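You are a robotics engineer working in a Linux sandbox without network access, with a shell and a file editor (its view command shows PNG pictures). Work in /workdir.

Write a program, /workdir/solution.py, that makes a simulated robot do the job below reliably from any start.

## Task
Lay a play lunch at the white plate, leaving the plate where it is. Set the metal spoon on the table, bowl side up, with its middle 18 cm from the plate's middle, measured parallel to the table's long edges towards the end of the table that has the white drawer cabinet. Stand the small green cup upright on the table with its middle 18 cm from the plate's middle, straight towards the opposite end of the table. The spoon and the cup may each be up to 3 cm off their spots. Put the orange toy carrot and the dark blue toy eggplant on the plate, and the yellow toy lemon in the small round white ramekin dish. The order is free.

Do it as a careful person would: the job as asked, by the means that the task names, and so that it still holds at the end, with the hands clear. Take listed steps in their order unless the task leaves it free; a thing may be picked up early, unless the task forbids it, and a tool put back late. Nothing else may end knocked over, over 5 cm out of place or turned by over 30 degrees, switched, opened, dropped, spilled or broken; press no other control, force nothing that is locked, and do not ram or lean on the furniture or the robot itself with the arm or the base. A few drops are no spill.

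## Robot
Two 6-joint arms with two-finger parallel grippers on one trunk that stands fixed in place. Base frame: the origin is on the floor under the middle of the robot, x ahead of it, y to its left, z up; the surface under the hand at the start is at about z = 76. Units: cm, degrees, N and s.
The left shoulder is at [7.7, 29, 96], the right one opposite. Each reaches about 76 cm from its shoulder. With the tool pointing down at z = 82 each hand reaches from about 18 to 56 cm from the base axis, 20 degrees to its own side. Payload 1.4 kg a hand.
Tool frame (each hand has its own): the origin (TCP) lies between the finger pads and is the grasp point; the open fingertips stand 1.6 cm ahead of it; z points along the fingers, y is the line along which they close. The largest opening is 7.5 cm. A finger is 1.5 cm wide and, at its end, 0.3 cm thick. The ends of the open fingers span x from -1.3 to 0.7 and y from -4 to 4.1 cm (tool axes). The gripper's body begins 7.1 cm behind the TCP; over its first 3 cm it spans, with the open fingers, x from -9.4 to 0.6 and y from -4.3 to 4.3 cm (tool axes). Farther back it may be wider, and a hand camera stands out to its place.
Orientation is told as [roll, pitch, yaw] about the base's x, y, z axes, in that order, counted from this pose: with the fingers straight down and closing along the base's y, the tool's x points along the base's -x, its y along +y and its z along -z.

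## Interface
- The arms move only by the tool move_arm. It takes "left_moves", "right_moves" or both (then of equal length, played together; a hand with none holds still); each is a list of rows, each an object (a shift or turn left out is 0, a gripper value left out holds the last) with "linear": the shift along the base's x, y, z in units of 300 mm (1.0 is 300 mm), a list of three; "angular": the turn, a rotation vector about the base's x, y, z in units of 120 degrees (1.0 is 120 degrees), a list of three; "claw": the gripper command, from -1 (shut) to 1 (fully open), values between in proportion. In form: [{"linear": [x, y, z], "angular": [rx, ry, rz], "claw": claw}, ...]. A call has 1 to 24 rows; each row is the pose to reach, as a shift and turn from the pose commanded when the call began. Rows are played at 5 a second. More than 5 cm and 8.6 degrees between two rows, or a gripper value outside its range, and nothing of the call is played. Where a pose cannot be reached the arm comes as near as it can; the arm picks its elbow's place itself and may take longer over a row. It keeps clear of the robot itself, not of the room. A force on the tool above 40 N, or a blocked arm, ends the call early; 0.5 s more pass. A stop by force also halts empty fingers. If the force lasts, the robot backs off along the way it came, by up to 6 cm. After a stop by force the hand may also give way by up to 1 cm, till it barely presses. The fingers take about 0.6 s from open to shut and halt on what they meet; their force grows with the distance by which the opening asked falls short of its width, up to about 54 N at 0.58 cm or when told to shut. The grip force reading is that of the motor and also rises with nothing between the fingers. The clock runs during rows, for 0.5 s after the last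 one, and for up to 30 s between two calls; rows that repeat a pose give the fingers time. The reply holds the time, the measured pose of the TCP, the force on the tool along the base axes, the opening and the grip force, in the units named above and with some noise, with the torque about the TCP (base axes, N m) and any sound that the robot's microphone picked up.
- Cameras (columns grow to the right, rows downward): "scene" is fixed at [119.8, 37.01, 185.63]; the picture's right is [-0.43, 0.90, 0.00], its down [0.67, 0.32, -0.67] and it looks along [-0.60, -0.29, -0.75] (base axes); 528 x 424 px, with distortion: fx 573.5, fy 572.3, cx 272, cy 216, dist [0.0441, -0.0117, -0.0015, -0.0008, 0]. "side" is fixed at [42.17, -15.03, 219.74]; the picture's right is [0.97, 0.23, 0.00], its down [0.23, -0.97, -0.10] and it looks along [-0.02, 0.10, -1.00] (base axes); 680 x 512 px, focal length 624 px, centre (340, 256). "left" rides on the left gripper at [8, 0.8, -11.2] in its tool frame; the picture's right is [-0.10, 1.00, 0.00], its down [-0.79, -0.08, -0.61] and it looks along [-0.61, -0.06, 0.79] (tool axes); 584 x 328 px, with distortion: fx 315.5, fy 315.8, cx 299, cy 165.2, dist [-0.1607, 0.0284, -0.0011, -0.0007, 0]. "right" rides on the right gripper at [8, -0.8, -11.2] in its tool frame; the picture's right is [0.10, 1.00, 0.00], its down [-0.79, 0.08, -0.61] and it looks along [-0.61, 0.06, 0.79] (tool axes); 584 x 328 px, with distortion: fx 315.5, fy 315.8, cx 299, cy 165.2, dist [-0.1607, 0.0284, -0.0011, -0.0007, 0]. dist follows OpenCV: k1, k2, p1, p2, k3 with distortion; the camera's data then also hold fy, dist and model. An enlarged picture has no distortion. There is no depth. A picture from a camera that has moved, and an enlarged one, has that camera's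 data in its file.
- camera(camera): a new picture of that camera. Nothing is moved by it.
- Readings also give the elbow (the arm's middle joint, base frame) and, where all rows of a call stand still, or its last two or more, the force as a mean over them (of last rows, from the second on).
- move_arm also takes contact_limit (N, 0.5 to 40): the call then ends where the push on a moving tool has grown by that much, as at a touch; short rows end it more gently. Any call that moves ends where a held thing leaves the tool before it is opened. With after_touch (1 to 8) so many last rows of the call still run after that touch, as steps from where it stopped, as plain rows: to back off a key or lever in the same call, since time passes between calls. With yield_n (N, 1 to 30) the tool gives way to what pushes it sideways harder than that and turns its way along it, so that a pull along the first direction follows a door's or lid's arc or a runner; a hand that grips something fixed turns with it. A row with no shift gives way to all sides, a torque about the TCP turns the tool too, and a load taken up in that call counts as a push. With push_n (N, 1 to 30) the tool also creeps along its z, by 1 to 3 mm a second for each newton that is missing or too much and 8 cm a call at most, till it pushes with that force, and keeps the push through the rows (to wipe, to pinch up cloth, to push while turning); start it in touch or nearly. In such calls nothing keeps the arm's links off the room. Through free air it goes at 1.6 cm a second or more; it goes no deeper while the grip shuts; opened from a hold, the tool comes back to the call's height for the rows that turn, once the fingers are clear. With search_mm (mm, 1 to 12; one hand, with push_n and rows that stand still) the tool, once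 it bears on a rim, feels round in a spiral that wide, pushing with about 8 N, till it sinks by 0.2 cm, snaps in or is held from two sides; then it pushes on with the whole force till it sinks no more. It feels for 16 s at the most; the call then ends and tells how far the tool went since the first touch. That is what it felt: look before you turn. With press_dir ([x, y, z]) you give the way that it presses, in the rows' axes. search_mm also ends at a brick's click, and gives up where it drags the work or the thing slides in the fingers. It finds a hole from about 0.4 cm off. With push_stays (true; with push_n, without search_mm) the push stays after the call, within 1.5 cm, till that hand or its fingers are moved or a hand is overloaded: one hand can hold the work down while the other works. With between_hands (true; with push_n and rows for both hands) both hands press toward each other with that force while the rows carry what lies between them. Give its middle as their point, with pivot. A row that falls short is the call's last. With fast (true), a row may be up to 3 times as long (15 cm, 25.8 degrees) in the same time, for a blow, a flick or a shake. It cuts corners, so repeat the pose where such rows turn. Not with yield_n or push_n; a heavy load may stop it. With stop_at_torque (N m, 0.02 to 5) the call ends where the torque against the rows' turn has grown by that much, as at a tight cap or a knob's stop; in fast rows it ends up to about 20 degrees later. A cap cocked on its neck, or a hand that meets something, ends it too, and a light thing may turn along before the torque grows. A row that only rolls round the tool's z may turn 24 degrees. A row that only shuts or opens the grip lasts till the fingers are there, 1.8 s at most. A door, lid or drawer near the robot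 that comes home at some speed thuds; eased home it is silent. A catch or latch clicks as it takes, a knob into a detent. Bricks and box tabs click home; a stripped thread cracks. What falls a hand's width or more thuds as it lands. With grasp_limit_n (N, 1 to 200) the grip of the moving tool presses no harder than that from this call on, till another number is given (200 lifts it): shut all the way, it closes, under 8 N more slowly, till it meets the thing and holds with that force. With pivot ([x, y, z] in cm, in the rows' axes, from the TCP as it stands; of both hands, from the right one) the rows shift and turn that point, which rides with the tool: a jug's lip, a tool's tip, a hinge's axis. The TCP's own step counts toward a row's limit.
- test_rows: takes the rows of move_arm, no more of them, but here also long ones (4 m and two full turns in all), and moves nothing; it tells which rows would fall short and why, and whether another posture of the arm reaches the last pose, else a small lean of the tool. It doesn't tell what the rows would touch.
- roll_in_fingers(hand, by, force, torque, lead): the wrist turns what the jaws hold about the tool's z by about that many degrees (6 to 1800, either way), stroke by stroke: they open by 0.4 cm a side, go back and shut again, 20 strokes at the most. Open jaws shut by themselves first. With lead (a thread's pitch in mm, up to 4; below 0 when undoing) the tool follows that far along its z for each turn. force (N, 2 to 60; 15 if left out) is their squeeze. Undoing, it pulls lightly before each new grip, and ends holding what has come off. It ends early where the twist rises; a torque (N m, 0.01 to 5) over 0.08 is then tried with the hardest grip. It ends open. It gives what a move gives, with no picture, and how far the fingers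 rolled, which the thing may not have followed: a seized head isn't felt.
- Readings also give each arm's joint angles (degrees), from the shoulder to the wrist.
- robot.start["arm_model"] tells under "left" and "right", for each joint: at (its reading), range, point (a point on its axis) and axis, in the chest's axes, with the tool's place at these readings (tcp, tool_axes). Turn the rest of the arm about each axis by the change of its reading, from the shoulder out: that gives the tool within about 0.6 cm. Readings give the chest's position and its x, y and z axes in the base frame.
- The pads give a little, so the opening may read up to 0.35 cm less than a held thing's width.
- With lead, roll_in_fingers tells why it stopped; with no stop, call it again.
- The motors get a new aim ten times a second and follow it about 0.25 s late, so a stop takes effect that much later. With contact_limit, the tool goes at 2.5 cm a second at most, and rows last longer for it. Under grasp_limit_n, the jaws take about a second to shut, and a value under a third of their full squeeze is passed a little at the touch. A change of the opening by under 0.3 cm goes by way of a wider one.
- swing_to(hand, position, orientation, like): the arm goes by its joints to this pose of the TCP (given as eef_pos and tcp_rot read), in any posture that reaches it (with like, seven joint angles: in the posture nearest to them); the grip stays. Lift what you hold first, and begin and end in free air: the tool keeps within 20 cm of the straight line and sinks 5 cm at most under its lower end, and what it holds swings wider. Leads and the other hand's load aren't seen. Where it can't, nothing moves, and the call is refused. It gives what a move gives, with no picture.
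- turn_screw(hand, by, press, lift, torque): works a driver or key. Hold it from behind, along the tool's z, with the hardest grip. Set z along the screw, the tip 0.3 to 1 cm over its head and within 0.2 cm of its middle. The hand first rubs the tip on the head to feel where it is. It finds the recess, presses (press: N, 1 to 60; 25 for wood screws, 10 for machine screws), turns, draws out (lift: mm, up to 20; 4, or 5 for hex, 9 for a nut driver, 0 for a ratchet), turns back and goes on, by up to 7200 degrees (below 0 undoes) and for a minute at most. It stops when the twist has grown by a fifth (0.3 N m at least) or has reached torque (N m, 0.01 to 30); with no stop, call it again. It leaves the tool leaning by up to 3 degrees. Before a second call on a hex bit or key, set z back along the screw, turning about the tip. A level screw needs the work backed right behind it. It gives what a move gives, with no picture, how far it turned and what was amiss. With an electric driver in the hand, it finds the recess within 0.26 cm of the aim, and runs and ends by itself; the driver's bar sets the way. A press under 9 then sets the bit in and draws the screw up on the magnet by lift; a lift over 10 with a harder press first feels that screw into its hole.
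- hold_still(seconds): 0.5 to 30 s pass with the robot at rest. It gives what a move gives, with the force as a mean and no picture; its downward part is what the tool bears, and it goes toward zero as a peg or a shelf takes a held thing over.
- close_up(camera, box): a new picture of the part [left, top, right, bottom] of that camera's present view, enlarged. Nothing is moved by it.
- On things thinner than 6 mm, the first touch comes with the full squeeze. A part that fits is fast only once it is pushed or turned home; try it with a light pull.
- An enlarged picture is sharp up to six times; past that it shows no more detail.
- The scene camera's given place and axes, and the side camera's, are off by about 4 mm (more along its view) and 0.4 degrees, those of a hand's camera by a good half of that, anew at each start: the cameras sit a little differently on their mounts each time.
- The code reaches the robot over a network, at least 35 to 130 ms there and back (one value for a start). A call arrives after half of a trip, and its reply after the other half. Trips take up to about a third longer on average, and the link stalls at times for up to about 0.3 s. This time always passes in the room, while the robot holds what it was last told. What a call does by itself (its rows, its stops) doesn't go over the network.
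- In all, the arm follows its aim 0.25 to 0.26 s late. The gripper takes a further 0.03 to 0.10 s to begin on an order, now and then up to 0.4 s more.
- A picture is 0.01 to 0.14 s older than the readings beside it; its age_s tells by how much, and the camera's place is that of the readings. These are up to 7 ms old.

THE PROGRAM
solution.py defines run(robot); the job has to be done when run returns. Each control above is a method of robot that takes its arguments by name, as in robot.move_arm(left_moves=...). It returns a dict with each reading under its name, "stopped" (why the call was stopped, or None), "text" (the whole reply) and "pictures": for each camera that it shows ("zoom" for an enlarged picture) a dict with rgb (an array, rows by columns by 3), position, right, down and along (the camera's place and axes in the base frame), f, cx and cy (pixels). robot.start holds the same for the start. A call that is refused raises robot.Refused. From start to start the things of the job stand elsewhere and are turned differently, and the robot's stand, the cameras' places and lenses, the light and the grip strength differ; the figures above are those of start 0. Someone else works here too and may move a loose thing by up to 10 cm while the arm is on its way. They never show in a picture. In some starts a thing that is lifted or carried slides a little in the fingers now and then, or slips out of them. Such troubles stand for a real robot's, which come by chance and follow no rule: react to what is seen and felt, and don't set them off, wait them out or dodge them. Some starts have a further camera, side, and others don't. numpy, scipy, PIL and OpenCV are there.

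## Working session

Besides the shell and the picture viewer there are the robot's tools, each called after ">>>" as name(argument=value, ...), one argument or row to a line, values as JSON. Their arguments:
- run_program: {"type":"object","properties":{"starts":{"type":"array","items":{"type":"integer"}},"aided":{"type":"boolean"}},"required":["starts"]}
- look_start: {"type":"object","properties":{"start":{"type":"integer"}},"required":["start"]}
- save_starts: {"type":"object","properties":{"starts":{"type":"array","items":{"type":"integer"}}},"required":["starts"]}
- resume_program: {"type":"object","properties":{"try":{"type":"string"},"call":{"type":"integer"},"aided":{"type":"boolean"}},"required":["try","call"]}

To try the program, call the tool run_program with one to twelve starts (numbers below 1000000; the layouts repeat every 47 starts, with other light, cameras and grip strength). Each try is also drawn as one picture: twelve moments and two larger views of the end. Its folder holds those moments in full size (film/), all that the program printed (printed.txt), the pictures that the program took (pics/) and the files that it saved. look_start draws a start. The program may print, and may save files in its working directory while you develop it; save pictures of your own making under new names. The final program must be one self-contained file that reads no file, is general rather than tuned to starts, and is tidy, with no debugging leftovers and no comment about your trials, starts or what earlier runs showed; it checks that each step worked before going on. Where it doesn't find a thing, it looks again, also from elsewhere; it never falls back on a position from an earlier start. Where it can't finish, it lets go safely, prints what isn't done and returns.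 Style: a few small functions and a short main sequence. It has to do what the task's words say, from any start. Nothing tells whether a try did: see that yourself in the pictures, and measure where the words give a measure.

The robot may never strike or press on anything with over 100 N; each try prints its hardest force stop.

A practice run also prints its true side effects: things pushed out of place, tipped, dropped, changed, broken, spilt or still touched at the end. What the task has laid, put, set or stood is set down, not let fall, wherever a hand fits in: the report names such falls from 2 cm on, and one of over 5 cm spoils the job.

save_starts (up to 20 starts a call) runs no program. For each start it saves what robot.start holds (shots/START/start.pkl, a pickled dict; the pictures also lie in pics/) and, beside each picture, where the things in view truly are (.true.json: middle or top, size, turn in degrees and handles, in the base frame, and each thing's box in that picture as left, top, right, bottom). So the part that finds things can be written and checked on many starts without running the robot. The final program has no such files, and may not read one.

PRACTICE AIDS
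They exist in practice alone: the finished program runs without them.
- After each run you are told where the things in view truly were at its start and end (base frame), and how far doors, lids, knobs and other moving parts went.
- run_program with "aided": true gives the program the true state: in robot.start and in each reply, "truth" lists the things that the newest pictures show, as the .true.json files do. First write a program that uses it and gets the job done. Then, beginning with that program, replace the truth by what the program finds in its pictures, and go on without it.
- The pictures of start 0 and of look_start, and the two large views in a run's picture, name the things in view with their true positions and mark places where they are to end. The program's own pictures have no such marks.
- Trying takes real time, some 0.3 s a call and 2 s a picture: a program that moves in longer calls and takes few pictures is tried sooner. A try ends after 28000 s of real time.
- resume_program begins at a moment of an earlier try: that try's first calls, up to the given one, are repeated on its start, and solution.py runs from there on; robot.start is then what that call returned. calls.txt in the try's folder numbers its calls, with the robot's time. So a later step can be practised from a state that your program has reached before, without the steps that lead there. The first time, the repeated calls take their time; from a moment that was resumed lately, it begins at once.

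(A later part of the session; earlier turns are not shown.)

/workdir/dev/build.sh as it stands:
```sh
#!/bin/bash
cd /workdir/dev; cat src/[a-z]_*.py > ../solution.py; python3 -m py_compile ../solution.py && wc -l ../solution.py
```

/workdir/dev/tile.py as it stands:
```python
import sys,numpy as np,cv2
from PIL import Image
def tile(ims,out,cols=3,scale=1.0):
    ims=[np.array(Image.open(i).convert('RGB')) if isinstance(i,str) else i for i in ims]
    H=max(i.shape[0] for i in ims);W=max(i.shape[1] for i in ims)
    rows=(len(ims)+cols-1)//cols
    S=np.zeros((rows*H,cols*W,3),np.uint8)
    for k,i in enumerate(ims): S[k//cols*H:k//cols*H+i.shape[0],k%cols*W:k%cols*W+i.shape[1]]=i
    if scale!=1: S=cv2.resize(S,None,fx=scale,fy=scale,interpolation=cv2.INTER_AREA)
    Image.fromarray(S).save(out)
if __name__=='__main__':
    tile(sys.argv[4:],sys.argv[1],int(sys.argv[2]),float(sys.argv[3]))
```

```bash
cd /workdir/dev; cat src/c_vision.py src/d_table.py
```

```text
# ---------------------------------------------------------------- pictures

# An error vector holds a camera's shift and turn on its mount (6) and, for a hand's camera,
# the offsets of the arm's joints (6) and the shift of the arm's base (3).
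NO_ERROR = np.zeros(15)


def colour_masks(rgb):
    """Which pixels may belong to what. Colours are taken relative to the table's own."""
    image = cv2.GaussianBlur(rgb.astype(np.float32), (0, 0), 0.7)
    hue, saturation, value = cv2.split(cv2.cvtColor(image, cv2.COLOR_RGB2HSV))
    woody = ((abs(hue - 33) < 9) & (abs(saturation - 0.6) < 0.22) & (value > 0.45 * np.percentile(value, 90)))
    wood = np.median(image[woody], 0) if woody.sum() > 300 else np.percentile(value, 90) * np.array([1, 0.7, 0.35])
    r, light, b = cv2.split(np.log((image + 0.03 * wood[1]) / (wood + 0.03 * wood[1])))
    red, blue = r - light, b - light
    grey = (abs(red + 0.42) < 0.18) & (abs(blue - 0.62) < 0.33)
    leaf = (red < -0.8) & (blue < 0.8)
    masks = {
        "table": (abs(red) < 0.14) & (abs(blue) < 0.45) & (light > -0.55),
        "plate": grey & (light > -0.15),
        "ramekin": grey & (light > -0.1),
        "cabinet": grey & (light > -0.3),
        "cup": (red < -0.2) & (red > -1.15) & (blue < np.minimum(0.33, -0.85 * red - 0.12)) & (light < 0.4),
        "lemon": (blue < -0.7) & (red > -0.45) & (red < 0.12 - 0.35 * np.minimum(light, 0)),
        "carrot": (red > 0.27) & (blue < np.minimum(r, 0) - 0.2) | leaf,
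        "eggplant": (blue > 1.05 + 0.2 * np.minimum(light + 0.5, 0)) & (red > -0.8) & (b > -1.2),
        "spoon": (red < -0.11) & (red > -0.7) & (blue > 0.05) & (blue < 1.2) | (light < -1.3) & (red < 0.1),
    }
    return {name: mask.astype(np.uint8) for name, mask in masks.items()}


def grown(mask, pixels):
    return (cv2.distanceTransform(1 - mask, cv2.DIST_L2, 3) <= pixels).astype(np.uint8)


def contours(mask):
    return [c[:, 0] for c in cv2.findContours(mask, cv2.RETR_EXTERNAL, cv2.CHAIN_APPROX_NONE)[0]]


def beyond_hull(mask):
    pieces = contours(cv2.morphologyEx(mask, cv2.MORPH_OPEN, np.ones((3, 3))))
    areas = [cv2.contourArea(piece) for piece in pieces]
    beyond = np.ones_like(mask)
    if pieces:
        large = [piece for piece, area in zip(pieces, areas) if area >= 0.03 * max(areas)]
        cv2.fillConvexPoly(beyond, cv2.convexHull(np.vstack(large)), 0)
    return beyond


def outside_by(points, polygon):
    """Signed distance of points from a convex polygon."""
    side = np.roll(polygon, -1, 0) - polygon
    normal = side[:, ::-1] * (1, -1) / (np.linalg.norm(side, axis=1, keepdims=True) + 1e-9)
    return (points @ normal.T - (polygon * normal).sum(1)).max(1)


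class View:
    """A picture, freed of distortion, with the pose of its camera."""

    def __init__(self, camera, picture, arm=None):
        self.camera, self.arm = camera, arm
        self.lens = np.array([[picture["f"], 0, picture["cx"] - 0.5],
                              [0, picture.get("fy", picture["f"]), picture["cy"] - 0.5], [0, 0, 1]])
        distortion = np.array(picture.get("dist", np.zeros(5)), float)
        self.masks = colour_masks(cv2.undistort(picture["rgb"], self.lens, distortion))
        filled = cv2.undistort(np.full(picture["rgb"].shape[:2], 255, np.uint8), self.lens, distortion)
        self.hidden = np.pad(filled[1:-1, 1:-1] < 255, 1, constant_values=True).astype(np.uint8)
        self.off_table = beyond_hull(self.masks["table"])
        self.told = arm.camera if arm else camera_pose(picture)
        self.joints = arm.joints if arm else None
        self.pose = self.corrected_pose(NO_ERROR)
        if arm:
            self.hidden |= grown(self.cover(gripper_parts(arm.width), arm.pose), 7)

    def corrected_pose(self, error):
        pose = self.told @ nudge(error[:6])
        return shift(*error[12:]) @ self.arm.forward(self.joints + error[6:12]) @ pose if self.arm else pose

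    def project(self, points):
        local = (points - self.pose[:3, 3]) @ self.pose[:3, :3]
        return (local[:, :2] / np.maximum(local[:, 2:], 0.5)) * self.lens.diagonal()[:2] + self.lens[:2, 2]

    def on_level(self, pixels, z):
        """Where the rays of these pixels meet a height; rays near the horizon end far away."""
        rays = np.c_[pixels, np.ones(len(pixels))] @ np.linalg.inv(self.lens).T @ self.pose[:3, :3].T
        return self.pose[:3, 3] + rays * (z - self.pose[2, 3]) / np.minimum(rays[:, 2:], -0.01)

    def sample(self, mask, points):
        """A mask's values at points in the room; 0 outside the picture."""
        x, y = np.round(self.project(points)).astype(int).T
        return np.pad(mask, 1)[np.clip(y + 1, 0, mask.shape[0] + 1), np.clip(x + 1, 0, mask.shape[1] + 1)] > 0

    def scale(self, pose):
        """Pixels per cm at a pose."""
        return self.lens[0, 0] / max((pose[:3, 3] - self.pose[:3, 3]) @ self.pose[:3, 2], 5.0)

    def outlines(self, parts, pose):
        pixels = [self.project(placed(pose, part)) for part in parts]
        return [p[cv2.convexHull(p.astype(np.float32), returnPoints=False)[:, 0]] for p in pixels]

    def cover(self, parts, pose):
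        mask = np.zeros_like(self.hidden)
        for outline in self.outlines(parts, pose):
            cv2.fillConvexPoly(mask, np.round(np.clip(outline, -2e4, 2e4) * 8).astype(np.int32), 1, shift=3)
        return mask


# A sighting's support is the share of the thing's visible outline that the picture bears out.
Sighting = namedtuple("Sighting", "pose support visible")
ON_TABLE = np.array([3, 3, 0.02, 0.1, 0.1, 60])
ROUGHLY_ON_TABLE = np.array([4, 4, 2, 0.1, 0.1, 60])


def edge_points(mask, kind, blocked):
    """Points on the outer edge of a thing's mask, without those where something hides it."""
    pieces = contours(mask)
    largest = max(map(len, pieces), default=0)
    pieces = [piece for piece in pieces if len(piece) > max(8, 0.12 * largest)]
    if not pieces:
        return np.zeros((0, 2), int)
    points = np.vstack(pieces)
    if kind != "spoon":
        points = points[outside_by(points, cv2.convexHull(points)[:, 0]) > -2]
    return points[blocked[points[:, 1], points[:, 0]] == 0]


def fit(view, kind, pose, freedom, hidden=0, bands=(2.5, 1.2, 0.7)):
    """Move a thing's outline onto the picture's edges. freedom: how far each of its six ways may give."""
    parts, hidden = SHAPES[kind].parts, view.hidden | hidden
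    blocked, step = grown(hidden, 2), np.zeros(7)
    for band in bands:
        scale = view.scale(pose @ nudge(step[:6]))
        zone = grown(view.cover(parts, pose @ nudge(step[:6])), band * scale + 1)
        mask = view.masks[kind] & zone & (1 - hidden)
        edge = edge_points(mask, kind, blocked | grown(1 - zone, 1.5))
        if len(edge) < 12:
            return Sighting(pose, 0.0, 0.0)
        edge, noise = edge[::len(edge) // 120 + 1], 0.6 + 0.1 * band * scale

        def misfit(step):
            outlines = view.outlines(parts, pose @ nudge(step[:6]))
            gap = (np.min([outside_by(edge, outline) for outline in outlines], 0) + 0.5 - step[6]) / noise
            robust = np.sign(gap) * np.sqrt(np.log1p(gap ** 2))
            return np.r_[robust * np.sqrt(60 / len(edge)), step[:6] / freedom, step[6] / 0.3]

        step = least_squares(misfit, step, x_scale=np.r_[np.minimum(freedom, (1, 1, 1, 10, 10, 10)), 0.3],
                             method="lm", ftol=1e-4, max_nfev=250).x
    pose = pose @ nudge(step[:6])
    cover = view.cover(parts, pose)
    if not cover.any():
        return Sighting(pose, 0.0, 0.0)
    x, y = np.vstack(contours(cover)).T
    rim = np.zeros_like(mask)
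    cv2.drawContours(rim, [piece[:, None] for piece in contours(mask)], -1, 1)
    free = blocked[y, x] == 0
    near = grown(rim, 1.2 + 0.2 * scale)[y, x]
    return Sighting(pose, float(near[free].sum() / max(free.sum(), 15)), float(free.mean()))


def candidates(view, kind, plausible, freedom, hidden=0):
    """Sightings, best first, at all blobs of a thing's colour and size that lie at a plausible place."""
    shape, mask = SHAPES[kind], view.masks[kind] & (1 - (view.hidden | hidden))
    core_x, core_z, radius = shape.core
    found = []
    for piece in contours(mask):
        if len(piece) < 16:
            continue
        blob = cv2.drawContours(np.zeros_like(mask), [piece[:, None]], -1, 1, -1)
        _, depth, _, pixel = cv2.minMaxLoc(cv2.distanceTransform(blob, cv2.DIST_L2, 3))
        x, y, _ = view.on_level([pixel], TABLE_Z + core_z)[0]
        core = shift(x, y, TABLE_Z)
        if not (plausible(core) and 0.4 < depth / view.scale(core) / radius < 1.5):
            continue
        guesses = core @ turn("z", np.arange(0, 1 if shape.round else 360, 10)) @ shift(x=-core_x)
        covers = [view.cover(shape.parts, guess) for guess in guesses]
        best = guesses[np.argmax([(cover & mask).sum() - 0.4 * cover.sum() for cover in covers])]
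        ends = [fit(view, kind, best @ turn("z", angle), freedom, hidden) for angle in (0, 180)[:1 + (kind in VEGETABLES)]]
        found.append(max(ends, key=lambda sighting: sighting.support))
    return sorted(found, key=lambda sighting: -sighting.support)


# ---------------------------------------------------------------- table and calibration

class Table:
    """The table's rectangle as the views show it. along points to the cabinet's end, if that was seen."""

    def __init__(self, views):
        x, y = np.meshgrid(np.arange(-80.0, 170), np.arange(-170.0, 170))
        points = np.c_[x.ravel(), y.ravel(), np.full(x.size, TABLE_Z)]

        def shown(pick):
            hits = [view.sample(pick(view) & (1 - view.hidden), points) for view in views]
            return np.any(hits, 0).reshape(x.shape).astype(np.uint8)

        seen, wood = shown(lambda view: 1), shown(lambda view: view.masks["table"])
        top, other = largest_patch(wood, 3).ravel(), (seen > wood).ravel()
        if top.sum() < 500:
            raise Setback("the table is not in view")
        # The right turn of the rectangle is the one that takes in least of what is not wood.
        counts = []
        for angle in np.arange(0, 90, 0.5):
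            self.enclose(points[top], angle)
            counts.append((self.margin(points[other]) > 0).sum())
        self.enclose(points[top], np.argmin(counts) / 2)
        on_top = (other & (self.margin(points) > 1)).reshape(x.shape).astype(np.uint8)
        self.clutter = points[cv2.morphologyEx(on_top, cv2.MORPH_OPEN, np.ones((2, 2))).ravel() > 0]
        self.white = points, on_top & shown(lambda view: view.masks["cabinet"])
        self.along = None

    def enclose(self, points, angle):
        self.axes = turn("z", angle)[:3, :2]
        self.low, self.high = np.percentile(points @ self.axes, (0.2, 99.8), axis=0)

    def margin(self, points):
        """How far points lie inside the table's edge."""
        local = points @ self.axes
        return np.minimum(local - self.low, self.high - local).min(-1)

    def forget_clutter_at(self, things):
        for kind, pose in things.items():
            points = placed(pose, np.vstack(SHAPES[kind].parts))
            radius = 4 + points[:, 2].max() - TABLE_Z
            outline = cv2.convexHull(points[:, :2].astype(np.float32))[:, 0]
            self.clutter = self.clutter[outside_by(self.clutter[:, :2], outline) > radius]

    def find_cabinet(self, dishes):
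        points, white = self.white
        for pose in dishes:
            white = white & (length(points - pose[:3, 3]) > 16).reshape(white.shape)
        cabinet = points[largest_patch(white, 5).ravel()]
        long = np.argmax(self.high - self.low)
        if len(cabinet) > 100:
            off_middle = cabinet.mean(0) @ self.axes[:, long] - (self.low + self.high)[long] / 2
            self.along = self.axes[:, long] * np.sign(off_middle)


def largest_patch(mask, least_width):
    _, labels, stats, _ = cv2.connectedComponentsWithStats(
        cv2.morphologyEx(mask, cv2.MORPH_OPEN, np.ones((least_width, least_width))))
    return labels == 1 + np.argmax(np.r_[stats[1:, cv2.CC_STAT_AREA], 0])


# How large the errors are expected to be. The stand's error shifts both arms alike.
FIXED_CAMERA_ERROR = np.array([0.4, 0.4, 0.8, 0.4, 0.4, 0.4] + [0] * 9)
HAND_CAMERA_ERROR = np.array([0.15, 0.15, 0.15, 0.25, 0.25, 0.25, 0.5, 0.4, 0.6, 3.0, 2.0, 2.5, 0.4, 0.15, 0.15])
STAND_ERROR = np.array([1.0, 1.0, 0.7])


def core_of(kind, pose):
    x, z, _ = SHAPES[kind].core
    return (pose @ (x, 0, z, 1))[..., :3]


def calibration(sightings):
    """The errors of cameras and joints with which all (view, kind, sighting) agree best."""
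    views = list({id(view): view for view, _, _ in sightings}.values())
    cameras, kinds = sorted({view.camera for view in views}), sorted({kind for _, kind, _ in sightings})
    spread = np.array([HAND_CAMERA_ERROR if camera in HANDS else FIXED_CAMERA_ERROR for camera in cameras])
    of_view = [views.index(view) for view, _, _ in sightings]
    of_kind = np.array([kinds.index(kind) for _, kind, _ in sightings])
    cores = np.array([core_of(kind, sighting.pose) for _, kind, sighting in sightings])
    rays = np.array([(core - view.pose[:3, 3]) @ view.pose[:3, :3] for core, (view, _, _) in zip(cores, sightings)])
    trust = np.array([sighting.support * sighting.visible ** 2 for _, _, sighting in sightings])[:, None]
    by_hand = np.array([view.camera in HANDS for view, _, _ in sightings])
    marks = np.array([np.median(cores[of_kind == i, :2], 0) for i in range(len(kinds))])
    levels = [TABLE_Z + SHAPES[kind].core[1] for kind in kinds]

    def errors(unknowns):
        stand = np.r_[np.zeros(12), unknowns[-3:] * STAND_ERROR]
        return dict(zip(cameras, unknowns[:spread.size].reshape(spread.shape) * spread + stand))

    def misfit(unknowns):
        error, (dx, dy, size) = errors(unknowns), unknowns[spread.size:-3].reshape(3, -1)
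        eyes = np.array([view.corrected_pose(error[view.camera]) for view in views])[of_view]
        places = np.c_[marks + 5 * np.c_[dx, dy], levels][of_kind]
        expected = np.einsum("ni,nij->nj", places - eyes[:, :3, 3], eyes[:, :3, :3])
        ratio = length(rays) / length(expected)
        sideways = (expected * ratio[:, None] - rays) / np.where(by_hand, 0.1 + 0.003 * length(rays), 0.15)[:, None]
        gaps = np.c_[sideways, by_hand * (ratio - 1 - 0.015 * size[of_kind]) / 0.02] * trust
        return np.r_[(gaps / (1 + (gaps ** 2).sum(1, keepdims=True) / 4) ** 0.3).ravel(), unknowns]

    return errors(least_squares(misfit, np.zeros(spread.size + 3 * len(kinds) + 3), ftol=1e-4).x)
```

```bash
cd /workdir/dev; cat src/e_scene.py
```

```text
# ---------------------------------------------------------------- looking

# Postures of a hand: radius, height, tilt and twist, as in Arm.posture.
SURVEY = ((26, 100, -5, 0), (44, 93, 10, 60), (30, 102, 20, -25), (44, 93, 10, -60), (27, 102, 10, 30))
LOOKOUT, PARKED = (28, 114, 35), (25, 101, 10)
BEAM = mirrored(*[(x, 41.5, z) for x in (-7, 15.5) for z in (79, 86.5)])
LEAST_SUPPORT = {"plate": 0.6, "ramekin": 0.6, "spoon": 0.6, "carrot": 0.4, "eggplant": 0.4, "lemon": 0.35, "cup": 0.4}
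PLATE_PROFILE = ((0, 5.5, 9.6, 10), (0.9, 0.9, 2, 2))
RAMEKIN_PROFILE = ((0, 3, 3.8, 3.95, 4.5), (1.1, 1.1, 1.8, 4.6, 4.6))


class Scene:
    """The robot's arms and cameras, and where the things were last seen."""

    def __init__(self, robot):
        self.robot = robot
        self.arms = {name: Arm(robot, name) for name in HANDS}
        self.fixed = [camera for camera in ("scene", "side") if camera in robot.start["pictures"]]
        self.errors = {}
        self.things, self.table, self.beam = {}, None, BEAM

    def view(self, camera, box=None):
        if box is None:
            picture = self.robot.camera(camera=camera)["pictures"][camera]
        else:
            picture = self.robot.close_up(camera=camera, box=box)["pictures"]["zoom"]
        return self.corrected(View(camera, picture, self.arms.get(camera)))

    def corrected(self, view):
        view.pose = view.corrected_pose(self.errors.get(view.camera, NO_ERROR))
        return view

    def close_up(self, view, kind, pose):
        size = np.array(view.hidden.shape[::-1])
        half = view.scale(pose) * (14 if kind in ("plate", "spoon") else 9) * size / size[1]
        middle = np.clip(view.project(pose[None, :3, 3])[0], half, size - half)
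        return self.view(view.camera, np.r_[middle - half, middle + half].tolist())

    def in_the_way(self, view, kind):
        """The part of a view whose colours could be taken for this thing."""
        hidden = view.off_table * (kind not in ("carrot", "lemon", "cup"))
        if not view.arm:
            hidden = hidden | view.cover([self.beam], np.eye(4))
        for other in {"ramekin": ("plate",), "spoon": DISHES + LOOSE[:-1]}.get(kind, ()):
            if other in self.things:
                hidden = hidden | grown(view.cover(solid(other), self.things[other]), 2)
        return hidden

    def level(self, points):
        """Height of the table, or of the plate or ramekin on it, under these points."""
        heights = [np.interp(length(points[..., :2] - self.things[dish][:2, 3]), *profile, right=0)
                   for dish, profile in zip(DISHES, (PLATE_PROFILE, RAMEKIN_PROFILE)) if dish in self.things]
        return TABLE_Z + np.max(heights + [0 * points[..., 0]], 0)

    def goal(self, kind):
        """Where a thing is to go, or None if that is not known."""
        dish = self.things.get("ramekin" if kind == "lemon" else "plate")
        way = {"spoon": SETTING_GAP, "cup": -SETTING_GAP}.get(kind)
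        if dish is None or way and self.table.along is None:
            return None
        return shift(*dish[:2, 3] + (way * self.table.along[:2] if way else 0), TABLE_Z)

    def search(self, view, kind, near=None, within=np.inf, freedom=ON_TABLE):
        """What looks like a thing in a view; likelier first, given the pose near which it is expected."""
        def plausible(pose):
            reach = min(length(pose[:2, 3] - arm.base[:2]) for arm in self.arms.values())
            return reach < 88 and self.table.margin(pose[:3, 3]) > -4 and away(pose) < within

        def away(pose):
            return 0 if near is None else apart(pose, near)

        found = candidates(view, kind, plausible, freedom, self.in_the_way(view, kind))
        return sorted(found, key=lambda sighting: min(away(sighting.pose) / 40, 0.6) - sighting.support)

    def refine(self, view, kind, pose, bands=(1.2, 0.7)):
        """Fit a thing again, lying on whatever is under it."""
        level = TABLE_Z if kind in DISHES else min(self.level(core_of(kind, pose)), TABLE_Z + 1.3)
        return fit(view, kind, shift(z=level - pose[2, 3]) @ pose, ON_TABLE, self.in_the_way(view, kind), bands)

    def find(self, kind, view):
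        """A thing's best sighting and its view. A fixed camera checks each guess in a close-up."""
        results = []
        for guess in self.search(view, kind, self.things.get(kind))[:3]:
            close = view if view.arm else self.close_up(view, kind, guess.pose)
            for sighting in self.search(close, kind, guess.pose, 12)[:1]:
                results.append((close, self.refine(close, kind, sighting.pose)))
                if kind in self.things and convincing(kind, results[-1][1]) or results[-1][1].support > 0.8:
                    return results[-1]
        return max((result for result in results if convincing(kind, result[1])),
                   key=lambda result: result[1].support, default=None)

    def look(self, camera, kinds):
        """Update the things that a camera finds; gives their (view, kind, sighting)."""
        view, found = self.view(camera), []
        for kind in kinds:
            if result := self.find(kind, view):
                self.things[kind] = result[1].pose
                found.append((result[0], kind, result[1]))
        return found

    def best_view(self, arm, style):
        """The posture of this style from which the hand's camera sees the most things."""
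        postures = np.array([arm.posture(swing, *style) for swing in range(-60, 61, 10)])
        tools, marks = arm.forward(postures), np.array([pose[:3, 3] for pose in self.things.values()])
        x, y, z = np.moveaxis(placed(np.linalg.inv(tools @ arm.camera), marks), -1, 0)
        inside = np.min([0.9 * z - abs(x), 0.5 * z - abs(y), abs(x) - 0.7 * y - 0.05 * z], 0) / abs(z)
        safe = (style[0] <= 30) | (self.table.margin(tools[:, :3, 3]) > 0)
        return postures[np.argmax(np.clip(inside, 0, 0.15).sum(1) + safe)] if safe.any() else arm.joints

    def calibrate(self, fixed_sightings, hand_views):
        """First from a wide search in the hands' views, then from fits where the things now should be."""
        marks = [kind for kind in self.things if kind != "spoon"]
        for wide in (True, False, False):
            sightings = [(view, kind, sighting) for view, kind, sighting in fixed_sightings if kind in marks]
            for view, kind in product(hand_views, marks):
                pose = self.things[kind]
                if wide:
                    found = self.search(view, kind, pose, 12, ROUGHLY_ON_TABLE)[:1]
                else:
                    found = [fit(view, kind, pose, ROUGHLY_ON_TABLE, self.in_the_way(view, kind))]
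                sightings += [(view, kind, s) for s in found if s.support > 0.7 and s.visible > 0.55]
            self.errors.update(calibration(sightings))
            for view in hand_views:
                self.corrected(view)
            fixed_sightings = [(self.corrected(view), kind, self.refine(view, kind, sighting.pose, (2.5, 1.2, 0.7)))
                               for view, kind, sighting in fixed_sightings]
            self.things.update({kind: sighting.pose for _, kind, sighting in fixed_sightings[::-1]})
        self.beam = BEAM + np.mean([self.errors.get(name, NO_ERROR)[12:] for name in HANDS], 0)


def convincing(kind, sighting):
    return sighting.support > LEAST_SUPPORT[kind] and sighting.visible > 0.35


def solid(kind):
    """A thing's parts with what its outline leaves out: the dishes' sides, the underside of the spoon's bowl."""
    parts = SHAPES[kind].parts
    if kind in DISHES:
        return [np.vstack([parts[0], parts[0] * (0.9, 0.9, 0)])]
    return parts + [mirrored((6.3, 0.3, 0))] * (kind == "spoon")
```

```bash
cd /workdir/dev; cat src/f_plan.py src/g_act.py src/z_debug.py
```

```text
# ---------------------------------------------------------------- planning

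# x, z: where the pads take the thing; width: its width there; gap: how much wider the fingers
# open to let go; surface: height of what it is to lie on; slack: how far from its goal it may be put.
Grip = namedtuple("Grip", "x z width gap surface slack")
GRIPS = {"carrot": Grip(1.7, 1.6, 3.9, 1.2, 0.9, 4.6), "eggplant": Grip(1.2, 1.3, 3.0, 1.2, 0.9, 4.6),
         "lemon": Grip(0, 2.6, 5.1, 0.6, 1.1, 0), "cup": Grip(0, 3.9, 6.0, 1.5, 0, 1.6),
         "spoon": Grip(-1.5, 1.0, 0.8, 1.6, 0, 1.6)}
PAD = np.array([-0.3, 0, 0.6])
HAND_CAMERA = mirrored(*[(x, 2.3, z) for x in (7.4, 10.3) for z in (-10.8, -13.8)])
TILTS = (-20, -10, 0, 10, 20, 30, 38, 44, 50, 55, 60)
STANDOFF, HOPELESS = 7.5, 100.0
Plan = namedtuple("Plan", "arm stance hold opening places")


class Relief:
    """The heights of all that a hand must keep clear of, apart from one thing."""
    CELL, CORNER, SIZE = 0.25, np.array([-50, -120]), (680, 960)

    def __init__(self, scene, without=None):
        grid = np.stack(np.indices(self.SIZE), -1) * self.CELL + self.CORNER
        heights = scene.level(grid).astype(np.float32)
        clutter = scene.table.clutter
        blocks = [scene.beam] + [rings("z", (0, 14, 6)) + arm.base for arm in scene.arms.values()]
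        blocks += [placed(pose, part) for kind, pose in scene.things.items()
                   if kind not in DISHES + (without,) for part in SHAPES[kind].parts]
        heights[self.cells(clutter)] = TABLE_Z + 4
        for block in blocks:
            outline = cv2.convexHull(np.stack(self.cells(block)[::-1], 1).astype(np.int32))
            heights = np.maximum(heights, cv2.fillConvexPoly(np.zeros_like(heights), outline, block[:, 2].max()))
        self.widened = {cells: cv2.dilate(heights, cv2.getStructuringElement(cv2.MORPH_ELLIPSE, (2 * cells + 1,) * 2))
                        for cells in (0, 2, 4, 10)}

    def cells(self, points):
        index = np.round((points[..., :2] - self.CORNER) / self.CELL).astype(int)
        return tuple(np.clip(index[..., i], 0, self.SIZE[i] - 1) for i in (0, 1))

    def lift(self, poses, points, margin=0.0):
        """How far points must rise at each pose to clear all that lies within margin of them."""
        points = placed(poses, points)
        return (self.widened[round(margin / self.CELL)][self.cells(points)] - points[..., 2]).max(-1)


def hand_points(opening):
    return np.vstack(gripper_parts(opening) + [HAND_CAMERA])


def thing_points(kind):
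    return np.vstack([part[::3] if len(part) > 36 else part for part in solid(kind)])


def awkwardness(scene, arm, tools):
    """The cost of tool poses: joints near their ends, a stretched or leaning arm, a wrist off the table."""
    joints = arm.inverse(tools)
    room = np.minimum(joints - arm.low, arm.high - joints)
    wrist = (tools @ (0, 0, -20, 1))[..., :3]
    astray = np.minimum(-scene.table.margin(wrist) - 3, length(wrist[..., :2] - arm.base[:2]) - 28) > 0
    return (3 * np.exp(-room / 9).sum(-1) + 3 * np.exp(-room[..., 2] / 18) + ((joints[..., 4] - 90) / 30) ** 2
            + (joints[..., 5] / 150) ** 2 + 6 * astray + HOPELESS * (room.min(-1) < 3))


def holds(kind):
    """Tool poses in the thing's frame for taking it, with their costs."""
    grip = GRIPS[kind]
    side, tilt = np.array(list(product((0, 180) if kind in VEGETABLES + ("spoon",) else (0,), TILTS))).T
    tools = shift(grip.x, 0, grip.z) @ turn("z", side) @ turn("y", 180 - tilt) @ shift(*-PAD)
    lowest = placed(tools, gripper_parts(0)[0])[..., 2].min(-1)
    return shift(z=np.maximum((0.1 if kind == "spoon" else 0.3) - lowest, 0)) @ tools, ((tilt - 15) / 35) ** 2


def stances(kind):
    """The turns that leave a thing's shape as it is."""
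    return turn("z", np.arange(0, 360, {"cup": 15, "lemon": 180}.get(kind, 360)))


def openings(kind):
    """How wide the fingers may stand on the way in, each with its cost."""
    return {min(GRIPS[kind].width + spare, FULL_OPENING): cost for spare, cost in ((1.5, 4), (2.8, 0))}


def pick_costs(scene, relief, arm, tools, opening):
    backs = tools[..., None, :, :] @ shift(z=-np.linspace(0, STANDOFF, 4))
    crowded = [relief.lift(backs, hand_points(opening), margin).max(-1) > 0 for margin in (0, 0.5, 1)]
    return (awkwardness(scene, arm, backs).max(-1) + np.tensordot((HOPELESS, 5, 1.5), crowded, 1)
            + 2 * np.maximum(relief.lift(tools, HAND_CAMERA, 1) + 1, 0))


def goal_places(scene, kind):
    """The poses in which a thing would lie as asked, their costs, and the surface's height."""
    grip, goal = GRIPS[kind], scene.goal(kind)
    steps = np.linspace(-grip.slack, grip.slack, 7 if kind in VEGETABLES else 5 if grip.slack else 1)
    x, y, yaw = np.array([row for row in product(steps, steps, range(0, 360, 10))
                          if np.hypot(*row[:2]) <= grip.slack]).T
    poses = goal @ turn("z", yaw) @ shift(x, y)
    if kind in VEGETABLES:
        # Each leaves half of the plate to the other.
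        costs = 0.8 * (abs(y) - 3) ** 2 + 0.15 * x ** 2
    else:
        costs = 1.5 * (x ** 2 + y ** 2)
    if kind == "spoon":
        costs = costs + 3 * (poses[:, :3, 0] @ scene.table.along) ** 2
    return poses, costs, grip.surface


def free_places(scene, around, radius, step):
    """Poses on the bare table, well inside its edge."""
    steps = np.arange(-radius, radius + 0.1, step)
    x, y, yaw = np.array(list(product(steps, steps, range(0, 360, 30)))).T
    poses = shift(around[0] + x, around[1] + y, TABLE_Z) @ turn("z", yaw)
    poses = poses[scene.table.margin(poses[:, :3, 3]) > 8]
    return poses, 0.02 * length(poses[:, :2, 3] - around[:2]), 0.0


def put_options(scene, relief, arm, kind, hold, places, near=None):
    """The best tool poses for setting a thing down that is held so, with their costs."""
    poses, costs, surface = places
    grip, body = GRIPS[kind], thing_points(kind)
    pitches = np.array([0, -6, 6, -12, 12] if kind in VEGETABLES else [0, -5, 5] if kind == "spoon" else [0])
    pitched = turn("y", pitches)
    pitched = shift(z=surface - placed(pitched, body)[..., 2].min(-1)) @ pitched
    things = (poses[:, None] @ pitched).reshape(-1, 4, 4)
    costs = (costs[:, None] + abs(pitches) / 5 + 4 * abs(pitched[:, 2, 3] - surface)).ravel() + awkwardness(scene, arm, things @ hold)
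    if near is not None:
        distance, angle = changes(near, things @ hold)
        costs = costs + 0.3 * length(distance[:, :2]) + length(angle) / 15
    best = np.argsort(costs)[:700]
    things, costs, hand = things[best], costs[best], hand_points(grip.width + grip.gap)
    rest, brush = (np.maximum(relief.lift(things, body, margin), 0) for margin in (0, 1))
    clear, clearer = (np.maximum(relief.lift(things @ hold, hand, margin) + 0.1 * bool(surface), rest) for margin in (0, 0.5))
    clear = np.maximum(clear, relief.lift(things @ hold, HAND_CAMERA, 1) + 0.4)
    costs = (costs + 4 * clear + np.minimum(np.maximum(clearer - clear, 0), 2) + np.minimum(brush - rest, 3)
             + HOPELESS * ((rest > (0.8 if surface else 0.05)) | (clear > (1.3 if surface else 0.3))))
    return shift(z=clear) @ things @ hold, costs


def plans(scene, kind):
    """Ways to bring a thing to its goal, best first; by way of a spot in between where that is far easier."""
    relief, goal, options = Relief(scene, kind), goal_places(scene, kind), []
    for arm, (hold, cost) in product(scene.arms.values(), list(zip(*holds(kind)))):
        put = put_options(scene, relief, arm, kind, hold, goal)[1].min()
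        for opening, extra in openings(kind).items():
            picks = cost + extra + pick_costs(scene, relief, arm, scene.things[kind] @ stances(kind) @ hold, opening)
            options.append((picks.min(), put, Plan(arm, stances(kind)[picks.argmin()], hold, opening, None)))
    ranked = [(pick + put, plan) for pick, put, plan in options]
    if min(cost for cost, _ in ranked) > 18:
        ranked += relay_plans(scene, relief, kind, options)
    return [(cost, plan) for cost, plan in sorted(ranked, key=lambda option: option[0]) if cost < HOPELESS]


def relay_plans(scene, relief, kind, options):
    poses, _, _ = free_places(scene, (scene.things[kind] + scene.goal(kind))[:3, 3] / 2, 24, 6)
    poses = poses[relief.lift(poses, thing_points(kind), 2.5) < 0.05]
    if not len(poses):
        return []
    onward = np.min([put + pick_costs(scene, relief, plan.arm, poses @ plan.hold, plan.opening)
                     for _, put, plan in sorted(options, key=lambda option: option[1])[:8]], 0)
    places = poses, onward + 11, 0.0
    return [(pick + put_options(scene, relief, plan.arm, kind, plan.hold, places)[1].min(), plan._replace(places=places))
            for pick, _, plan in sorted(options, key=lambda option: option[0])[:6]]


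def route(relief, arm, start, end, points, clearance):
    """Joint angles from start to end that keep the points so far above all that lies on the way."""
    tools = arm.forward(np.linspace(start, end, 40))
    tools[:, 2, 3] = np.linspace(*tools[[0, -1], 2, 3], len(tools))
    needed = tools[:, 2, 3] + np.clip(relief.lift(tools, points, 2.5) + clearance, 0, 15)
    tools[:, 2, 3] = np.max(needed - apart(tools[:, None], tools[None]), 1)
    return np.vstack([np.clip(arm.inverse(tools), arm.low, arm.high - 2), end])


# ---------------------------------------------------------------- handling

IN_HAND = np.array([1.0, 0.15, 0.7, 1.0, 10.0, 4.0])


def travel(scene, arm, end, points=(), clearance=5.0, pace=4.0, without=None):
    points = np.vstack([hand_points(arm.opening), *points])
    arm.follow(route(Relief(scene, without), arm, arm.goal + arm.offset, end, points, clearance), pace)


def park(scene, arm):
    travel(scene, arm, arm.posture(-50, *PARKED))


def choose(scene, kinds):
    """The next thing to move and the plan for it: the given order, unless a later thing is much easier."""
    options = []
    for rank, kind in enumerate(kinds):
        options += [(cost + 5 * rank, kind, plan) for cost, plan in plans(scene, kind)[:6]]
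        if options and min(cost for cost, _, _ in options) < 5 * rank + 8:
            break
    for _, kind, plan in sorted(options, key=lambda option: option[0]):
        if rehearse(scene, kind, plan):
            return kind, plan
    return None, None


def rehearse(scene, kind, plan):
    """Whether the robot's own check passes the whole of a plan."""
    arm, grasp = plan.arm, scene.things[kind] @ plan.stance @ plan.hold
    tools, costs = put_options(scene, Relief(scene, kind), arm, kind, plan.hold, plan.places or goal_places(scene, kind))
    put, up = tools[costs.argmin()], shift(z=5)
    poses = np.array([grasp @ shift(z=-STANDOFF), grasp, up @ grasp, up @ put, put])
    return arm.can_follow(np.vstack([arm.joints, arm.inverse(poses)]))


def sight_target(scene, arm, kind, plan):
    """The tool pose for the grasp, as the hand's own camera shows the thing."""
    view, expected = scene.view(arm.name), scene.things[kind]
    sighting = scene.refine(view, kind, expected, (2.5, 1.2, 0.7))
    note("target", kind=kind, pose=sighting.pose, expected=expected, support=sighting.support, visible=sighting.visible, tool=arm.pose, view=view.pose)
    distance, angle = changes(expected, sighting.pose)
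    if sighting.support < 0.6 or length(distance) > 2.5 or length(angle) > 25:
        raise Setback(f"the {kind} is not where it was")
    scene.things[kind] = expected @ shift(*distance @ expected[:3, :3]) if SHAPES[kind].round else sighting.pose
    return scene.things[kind] @ plan.stance @ plan.hold


def pick(scene, kind, plan):
    arm = plan.arm
    arm.opening = plan.opening
    above = scene.things[kind] @ plan.stance @ plan.hold @ shift(z=-STANDOFF)
    travel(scene, arm, arm.inverse(above), clearance=3)
    for back in (4.2, 0):
        arm.go_straight(sight_target(scene, arm, kind, plan) @ shift(z=-back), pace=1.2)
        arm.settle()
    if arm.shortfall > 0.7:
        raise Setback(f"the fingers are blocked on the way to the {kind}")
    arm.grip(0)
    note("grip", kind=kind, width=arm.width, tool=arm.pose, short=arm.shortfall)
    check_hold(arm, kind)
    return np.linalg.inv(scene.things[kind] @ plan.stance) @ arm.pose


def holding(arm, kind):
    return arm.opening == 0 and 0.5 * GRIPS[kind].width - 0.15 < arm.width < 1.15 * GRIPS[kind].width + 0.5


def check_hold(arm, kind):
    if not holding(arm, kind):
        raise Setback(f"the {kind} is not in the fingers")


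def sight_hold(view, arm, kind, hold):
    """How the thing sits in the fingers now."""
    check_hold(arm, kind)
    sighting = fit(view, kind, arm.pose @ np.linalg.inv(hold), IN_HAND)
    note("hold", kind=kind, pose=sighting.pose, expected=arm.pose @ np.linalg.inv(hold), support=sighting.support, visible=sighting.visible, width=arm.width, view=view.pose)
    return np.linalg.inv(sighting.pose) @ arm.pose if sighting.support > 0.6 else hold


def check_dish(scene, view, arm, kind, hold):
    """Follow the dish that a thing is bound for, in case it has been moved."""
    dish = "ramekin" if kind == "lemon" else "plate"
    load = [placed(np.linalg.inv(hold), part) for part in SHAPES[kind].parts]
    for camera in (arm.name, *scene.fixed):
        if camera != arm.name:
            view = scene.close_up(scene.view(camera), dish, scene.things[dish])
            view.hidden |= grown(view.cover(gripper_parts(arm.width), arm.pose), 0.8 * view.scale(arm.pose))
        view.hidden |= grown(view.cover(load, arm.pose), 0.4 * view.scale(arm.pose))
        sighting = scene.refine(view, dish, scene.things[dish])
        note("dish", kind=dish, pose=sighting.pose, expected=scene.things[dish], support=sighting.support, visible=sighting.visible, view=view.pose)
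        if sighting.support > 0.7 and sighting.visible > 0.25:
            scene.things[dish] = sighting.pose
            return
    scene.look(scene.fixed[0], [dish])


def put(scene, arm, kind, hold, places=None):
    """Carry a thing to its goal, or to one of the given places, and set it down."""
    target = None
    for _ in range(4):
        relief = Relief(scene, kind)
        tools, costs = put_options(scene, relief, arm, kind, hold, places or goal_places(scene, kind), target)
        if costs.min() > HOPELESS:
            raise Setback(f"there is no way to set the {kind} down")
        previous, target = target, tools[costs.argmin()]
        load = placed(np.linalg.inv(hold), thing_points(kind))
        above = shift(z=max(relief.lift(target, load, 2.5), 0) + 2) @ target
        if previous is not None and apart(previous, target) < 1.5 and length(changes(previous, target)[1]) < 15:
            break
        travel(scene, arm, arm.inverse(above), [load], 2, pace=3, without=kind)
        arm.settle(0.4)
        view = scene.view(arm.name)
        hold = sight_hold(view, arm, kind, hold)
        if places is None and GRIPS[kind].surface:
            check_dish(scene, view, arm, kind, hold)
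    else:
        raise Setback(f"the place for the {kind} keeps changing")
    for pose in (shift(z=-1) @ above, target):
        arm.go_straight(pose, pace=0.8)
        arm.settle()
    scene.things[kind] = arm.pose @ np.linalg.inv(hold)
    note("put", kind=kind, pose=scene.things[kind], target=target, tool=arm.pose, short=arm.shortfall)
    arm.grip(arm.width + GRIPS[kind].gap + 0.2)
    rise(arm, 6)


def rise(arm, height):
    arm.go_straight(shift(z=height) @ arm.forward(arm.goal + arm.offset), pace=1.5)


def move_thing(scene, kind, plan):
    hold = pick(scene, kind, plan)
    rise(plan.arm, 2.5)
    hold = sight_hold(scene.view(plan.arm.name), plan.arm, kind, hold)
    put(scene, plan.arm, kind, hold, plan.places)


def in_place(scene, kind):
    goal = scene.goal(kind)
    if kind not in scene.things or goal is None:
        return False
    if kind in VEGETABLES:
        return length(placed(scene.things[kind], thing_points(kind))[:, :2] - goal[:2, 3]).max() < 10.3
    return apart(scene.things[kind], goal) < (2.8 if kind == "lemon" else 2.2)


def survey(scene):
    """Find the things and the table, and calibrate cameras and arms on them."""
    for arm in scene.arms.values():
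        arm.opening = 0.4
        arm.follow([arm.posture(-50, *PARKED)])
    views = [scene.view(camera) for camera in scene.fixed]
    scene.table = Table(views)
    sightings = scene.look(scene.fixed[0], DISHES + LOOSE)
    hand_views = []
    for arm in scene.arms.values():
        for posture in [scene.best_view(arm, style) for style in SURVEY] + [arm.posture(swing, *LOOKOUT) for swing in (25, -45)]:
            arm.follow([posture])
            hand_views.append(scene.view(arm.name))
        arm.follow([arm.posture(-50, *PARKED)])
    before = dict(scene.things)
    scene.calibrate(sightings, hand_views)
    scene.table = Table([scene.corrected(view) for view in views] + hand_views)
    scene.table.find_cabinet([scene.things[dish] for dish in DISHES if dish in scene.things])
    scene.table.forget_clutter_at(scene.things)
    for name, arm in scene.arms.items():
        arm.correct(scene.errors.pop(name, NO_ERROR))
    note('things1', things=dict(scene.things), arms={n:(a.base,a.offset,a.camera) for n,a in scene.arms.items()}, errors=dict(scene.errors), table=dict(vars(scene.table), white=None))


def run(robot):
    scene = Scene(robot)
    survey(scene)
    for _ in range(12):
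        found = [kind for _, kind, _ in scene.look(scene.fixed[0], DISHES + LOOSE)]
        note("look", things=dict(scene.things), found=found)
        kind, plan = choose(scene, [kind for kind in LOOSE if kind in found and not in_place(scene, kind)])
        if plan is None:
            break
        note("plan", kind=kind, arm=plan.arm.name, hold=plan.hold, relay=plan.places is not None)
        try:
            move_thing(scene, kind, plan)
        except Setback as setback:
            print("setback:", setback)
            plan.arm.grip(plan.opening)
            rise(plan.arm, 5)
        park(scene, plan.arm)
    print("not done:", [kind for kind in LOOSE if not in_place(scene, kind)])


# ---- development only
import pickle as _pickle, time as _time, traceback as _tb
_LOG = []
def _pack(reply):
    out = dict(reply)
    out["pictures"] = {c: dict(p, rgb=cv2.imencode(".png", p["rgb"])[1]) for c, p in reply.get("pictures", {}).items()}
    return out
class _Recorder:
    def __init__(self, robot):
        self.robot, self.start, self.Refused = robot, robot.start, robot.Refused
        _LOG.append(("start", {}, _pack(robot.start)))
    def __getattr__(self, name):
        def call(**kw):
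            reply = getattr(self.robot, name)(**kw)
            _LOG.append((name, kw, _pack(reply)))
            return reply
        return call
def note(tag, **kw):
    _LOG.append(("note", dict(kw, tag=tag), {}))
_run = run
def run(robot):
    t0 = _time.time()
    try:
        _run(_Recorder(robot))
    except Exception:
        print(_tb.format_exc()[-1500:])
    print("real", round(_time.time() - t0), "cpu", round(_time.process_time()), "calls", len(_LOG))
    _pickle.dump(_LOG, open("log.pkl", "wb"))
```

```bash
cd /workdir/dev; ./build.sh; cat lg.py; cat fake.py; ls ../runs
```

```text
1073 ../solution.py
import pickle,cv2,numpy as np,glob,sys,time
from tile import tile
NAMES={'spoon':'spoon','cup':'small play cup','carrot':'toy carrot','plate':'side plate','eggplant':'toy eggplant','lemon':'toy lemon','ramekin':'ramekin'}
def readlog(run):
    L=pickle.load(open(f'/workdir/runs/{run}/log.pkl','rb'))
    for n,kw,r in L:
        for p in r.get('pictures',{}).values(): p['rgb']=cv2.imdecode(p['rgb'],1)
    return L
def source(*parts): return ''.join(open(f).read() for f in sorted(glob.glob('/workdir/dev/src/[a-y]_*.py')) if not parts or f.split('/')[-1][0] in parts)
class R:
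    class Refused(Exception): pass
def yaw(p): return np.degrees(np.arctan2(p[1,0],p[0,0]))
# offline: serves the logged pictures of an earlier try; close-ups are the logged ones nearest to the box, else enlarged crops
from lg import *
class Fake:
    class Refused(Exception): pass
    def __init__(s,run):
        s.L=readlog(run);s.start=s.L[0][2];s.full={};s.zooms=[]
        s.truth={t['name']:t for t in s.start.get('truth',[])}
        for n,kw,r in s.L:
            if n=='move_arm' and s.zooms: break
            if n=='camera': s.full[kw['camera']]=r['pictures'][kw['camera']]
            if n=='close_up': s.zooms.append((kw,r))
    def camera(s,camera): return {'pictures':{camera:s.full[camera]}}
    def close_up(s,camera,box):
        mid=lambda b:np.array([b[0]+b[2],b[1]+b[3]])/2
        for kw,r in s.zooms:
            if kw['camera']==camera and np.abs(np.array(kw['box'])-box).max()<16: return r
        p=dict(s.full[camera]);K=np.array([[p['f'],0,p['cx']-.5],[0,p.get('fy',p['f']),p['cy']-.5],[0,0,1]]);H,W=p['rgb'].shape[:2]
        z=W/(box[2]-box[0]);K2=np.array([[p['f']*z,0,(p['cx']-box[0])*z-.5],[0,p['f']*z,(p['cy']-box[1])*z-.5],[0,0,1]])
        p['rgb']=cv2.undistort(p['rgb'],K,np.array(p.pop('dist',np.zeros(5)),float),None,K2);p.pop('fy',0);p.update(f=K2[0,0],cx=K2[0,2]+.5,cy=K2[1,2]+.5)
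        return {'pictures':{'zoom':p}}
    def hand_views(s,scene):
        out=[]
        for n,kw,r in s.L:
            if n=='move_arm':
                for a in scene.arms.values(): a.take(r)
            if n=='camera' and kw['camera'] in scene.arms: out.append((kw['camera'],r['pictures'][kw['camera']],scene.arms[kw['camera']].reading,scene.arms[kw['camera']].width))
            if kw.get('tag')=='things1': break
        return out
003_start0
004_start0
004_start13
004_start6
005_start0
006_start13
007_start0
007_start10
007_start11
007_start12
007_start20
007_start27
007_start3
007_start6
008_start0
008_start11
008_start13
008_start3
008_start6
far_start13
```

>>> run_program(
  starts=[0,6,13],
  aided=true,
)

```text
start 0: the program ran to its end; ended at 264 s after 214 calls; force stops 0; side effects: none; picture: runs/009_start0/film.png
truly, at the start (base frame, cm): spoon middle [27.5, -14.7, 76.9], turned -30.0 degrees; work table top [80.0, -25.0, 76.0], turned -90.0 degrees; small play cup middle [38.2, 32.8, 79.0], turned 3.0 degrees; toy carrot middle [30.0, 13.8, 78.0], turned -17.0 degrees; side plate middle [50.9, 11.9, 77.0], turned -90.0 degrees; toy eggplant middle [27.1, 26.2, 77.6], turned 48.0 degrees; toy lemon middle [39.6, -35.5, 78.5], turned -78.0 degrees; ramekin middle [57.1, -35.5, 78.3], turned 142.0 degrees
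truly, at the end (base frame, cm): spoon middle [50.8, -5.4, 76.9], turned 2.0 degrees; work table top [80.0, -25.0, 76.0], turned -90.0 degrees; small play cup middle [51.3, 29.7, 79.0], turned -1.0 degrees; toy carrot middle [51.0, 8.1, 78.6], turned -28.0 degrees; side plate middle [50.9, 11.9, 77.0], turned -90.0 degrees; toy eggplant middle [49.8, 14.6, 78.2], turned 20.0 degrees; toy lemon middle [56.9, -36.2, 79.3], turned -29.0 degrees; ramekin middle [56.9, -35.6, 78.3], turned 142.0 degrees; recorder power switch middle [27.9, -87.9, 82.4], turned to -11.0 degrees (shut -11.0, open 11.0); memory stick middle [33.9, -87.9, 83.9], turned -90.0 degrees
truly, parts that move: recorder power switch turns from -11 (shut) to 11 (open) degrees: -11 at the start, -11 to -11 on the way, -11 at the end
setback: the right arm stopped early (stopped in row 7 (right hand): the held thing left the tool; the commanded pose is now the measured one)
not done: []
real 356 cpu 75 calls 266

start 6: the program ran to its end; ended at 307 s after 248 calls; force stops 0; side effects: none; picture: runs/009_start6/film.png
truly, at the start (base frame, cm): spoon middle [47.9, -6.0, 76.9], turned -30.0 degrees; work table top [85.0, -20.0, 76.0], turned -90.0 degrees; small play cup middle [43.6, 35.5, 79.0], turned 138.0 degrees; toy carrot middle [27.6, 12.1, 78.0], turned -82.0 degrees; side plate middle [60.2, 13.4, 77.0], turned -90.0 degrees; toy eggplant middle [37.5, 12.9, 77.6], turned 77.0 degrees; toy lemon middle [31.3, -35.6, 78.5], turned 167.0 degrees; ramekin middle [49.0, -21.2, 78.3], turned 106.0 degrees; recorder power switch middle [32.9, -82.9, 82.4], turned to -11.0 degrees (shut -11.0, open 11.0); memory stick middle [38.9, -82.9, 83.9], turned -90.0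 degrees
truly, at the end (base frame, cm): spoon middle [59.5, -4.1, 76.9], turned -18.0 degrees; work table top [85.0, -20.0, 76.0], turned -90.0 degrees; small play cup middle [60.0, 31.3, 79.0], turned 128.0 degrees; toy carrot middle [59.2, 10.6, 78.6], turned -31.0 degrees; side plate middle [60.2, 13.4, 77.0], turned -90.0 degrees; toy eggplant middle [61.3, 16.2, 78.2], turned 160.0 degrees; toy lemon middle [49.0, -21.5, 79.3], turned 121.0 degrees; ramekin middle [48.9, -21.2, 78.3], turned 106.0 degrees; recorder power switch middle [32.9, -82.9, 82.4], turned to -11.0 degrees (shut -11.0, open 11.0); memory stick middle [38.9, -82.9, 83.9], turned -90.0 degrees
truly, parts that move: recorder power switch turns from -11 (shut) to 11 (open) degrees: -11 at the start, -11 to -11 on the way, -11 at the end
setback: there is no way to set the lemon down
setback: the left arm stopped early (stopped in row 10 (left hand): the held thing left the tool; the commanded pose is now the measured one)
not done: []
real 394 cpu 81 calls 310

start 13: the program ran to its end; ended at 290 s after 215 calls; force stops 0; side effects: none; picture: runs/009_start13/film.png
truly, at the start (base frame, cm): spoon middle [44.5, -16.4, 76.9], turned -30.0 degrees; work table top [85.0, -20.0, 76.0], turned -90.0 degrees; small play cup middle [50.8, 37.6, 79.0], turned -163.0 degrees; toy carrot middle [33.5, 2.0, 78.0], turned -85.0 degrees; side plate middle [60.1, 13.9, 77.0], turned -90.0 degrees; toy eggplant middle [34.0, 26.8, 77.6], turned 89.0 degrees; toy lemon middle [28.5, -32.2, 78.5], turned -106.0 degrees; ramekin middle [44.8, -37.3, 78.3], turned -167.0 degrees
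truly, at the end (base frame, cm): spoon middle [60.2, -4.1, 76.9], turned 10.0 degrees; work table top [85.0, -20.0, 76.0], turned -90.0 degrees; small play cup middle [60.0, 32.0, 79.0], turned -168.0 degrees; toy carrot middle [59.4, 11.1, 78.6], turned -22.0 degrees; side plate middle [60.1, 13.9, 77.0], turned -90.0 degrees; toy eggplant middle [60.6, 17.0, 78.2], turned 180.0 degrees; toy lemon middle [44.6, -37.7, 79.3], turned 169.0 degrees; ramekin middle [44.8, -37.3, 78.3], turned -167.0 degrees; recorder power switch middle [32.9, -82.9, 82.4], turned to -11.0 degrees (shut -11.0, open 11.0); memory stick middle [38.9, -82.9, 83.9], turned -90.0 degrees
truly, parts that move: recorder power switch turns from -11 (shut) to 11 (open) degrees: -11 at the start, -11 to -11 on the way, -11 at the end
not done: []
real 370 cpu 74 calls 263
```

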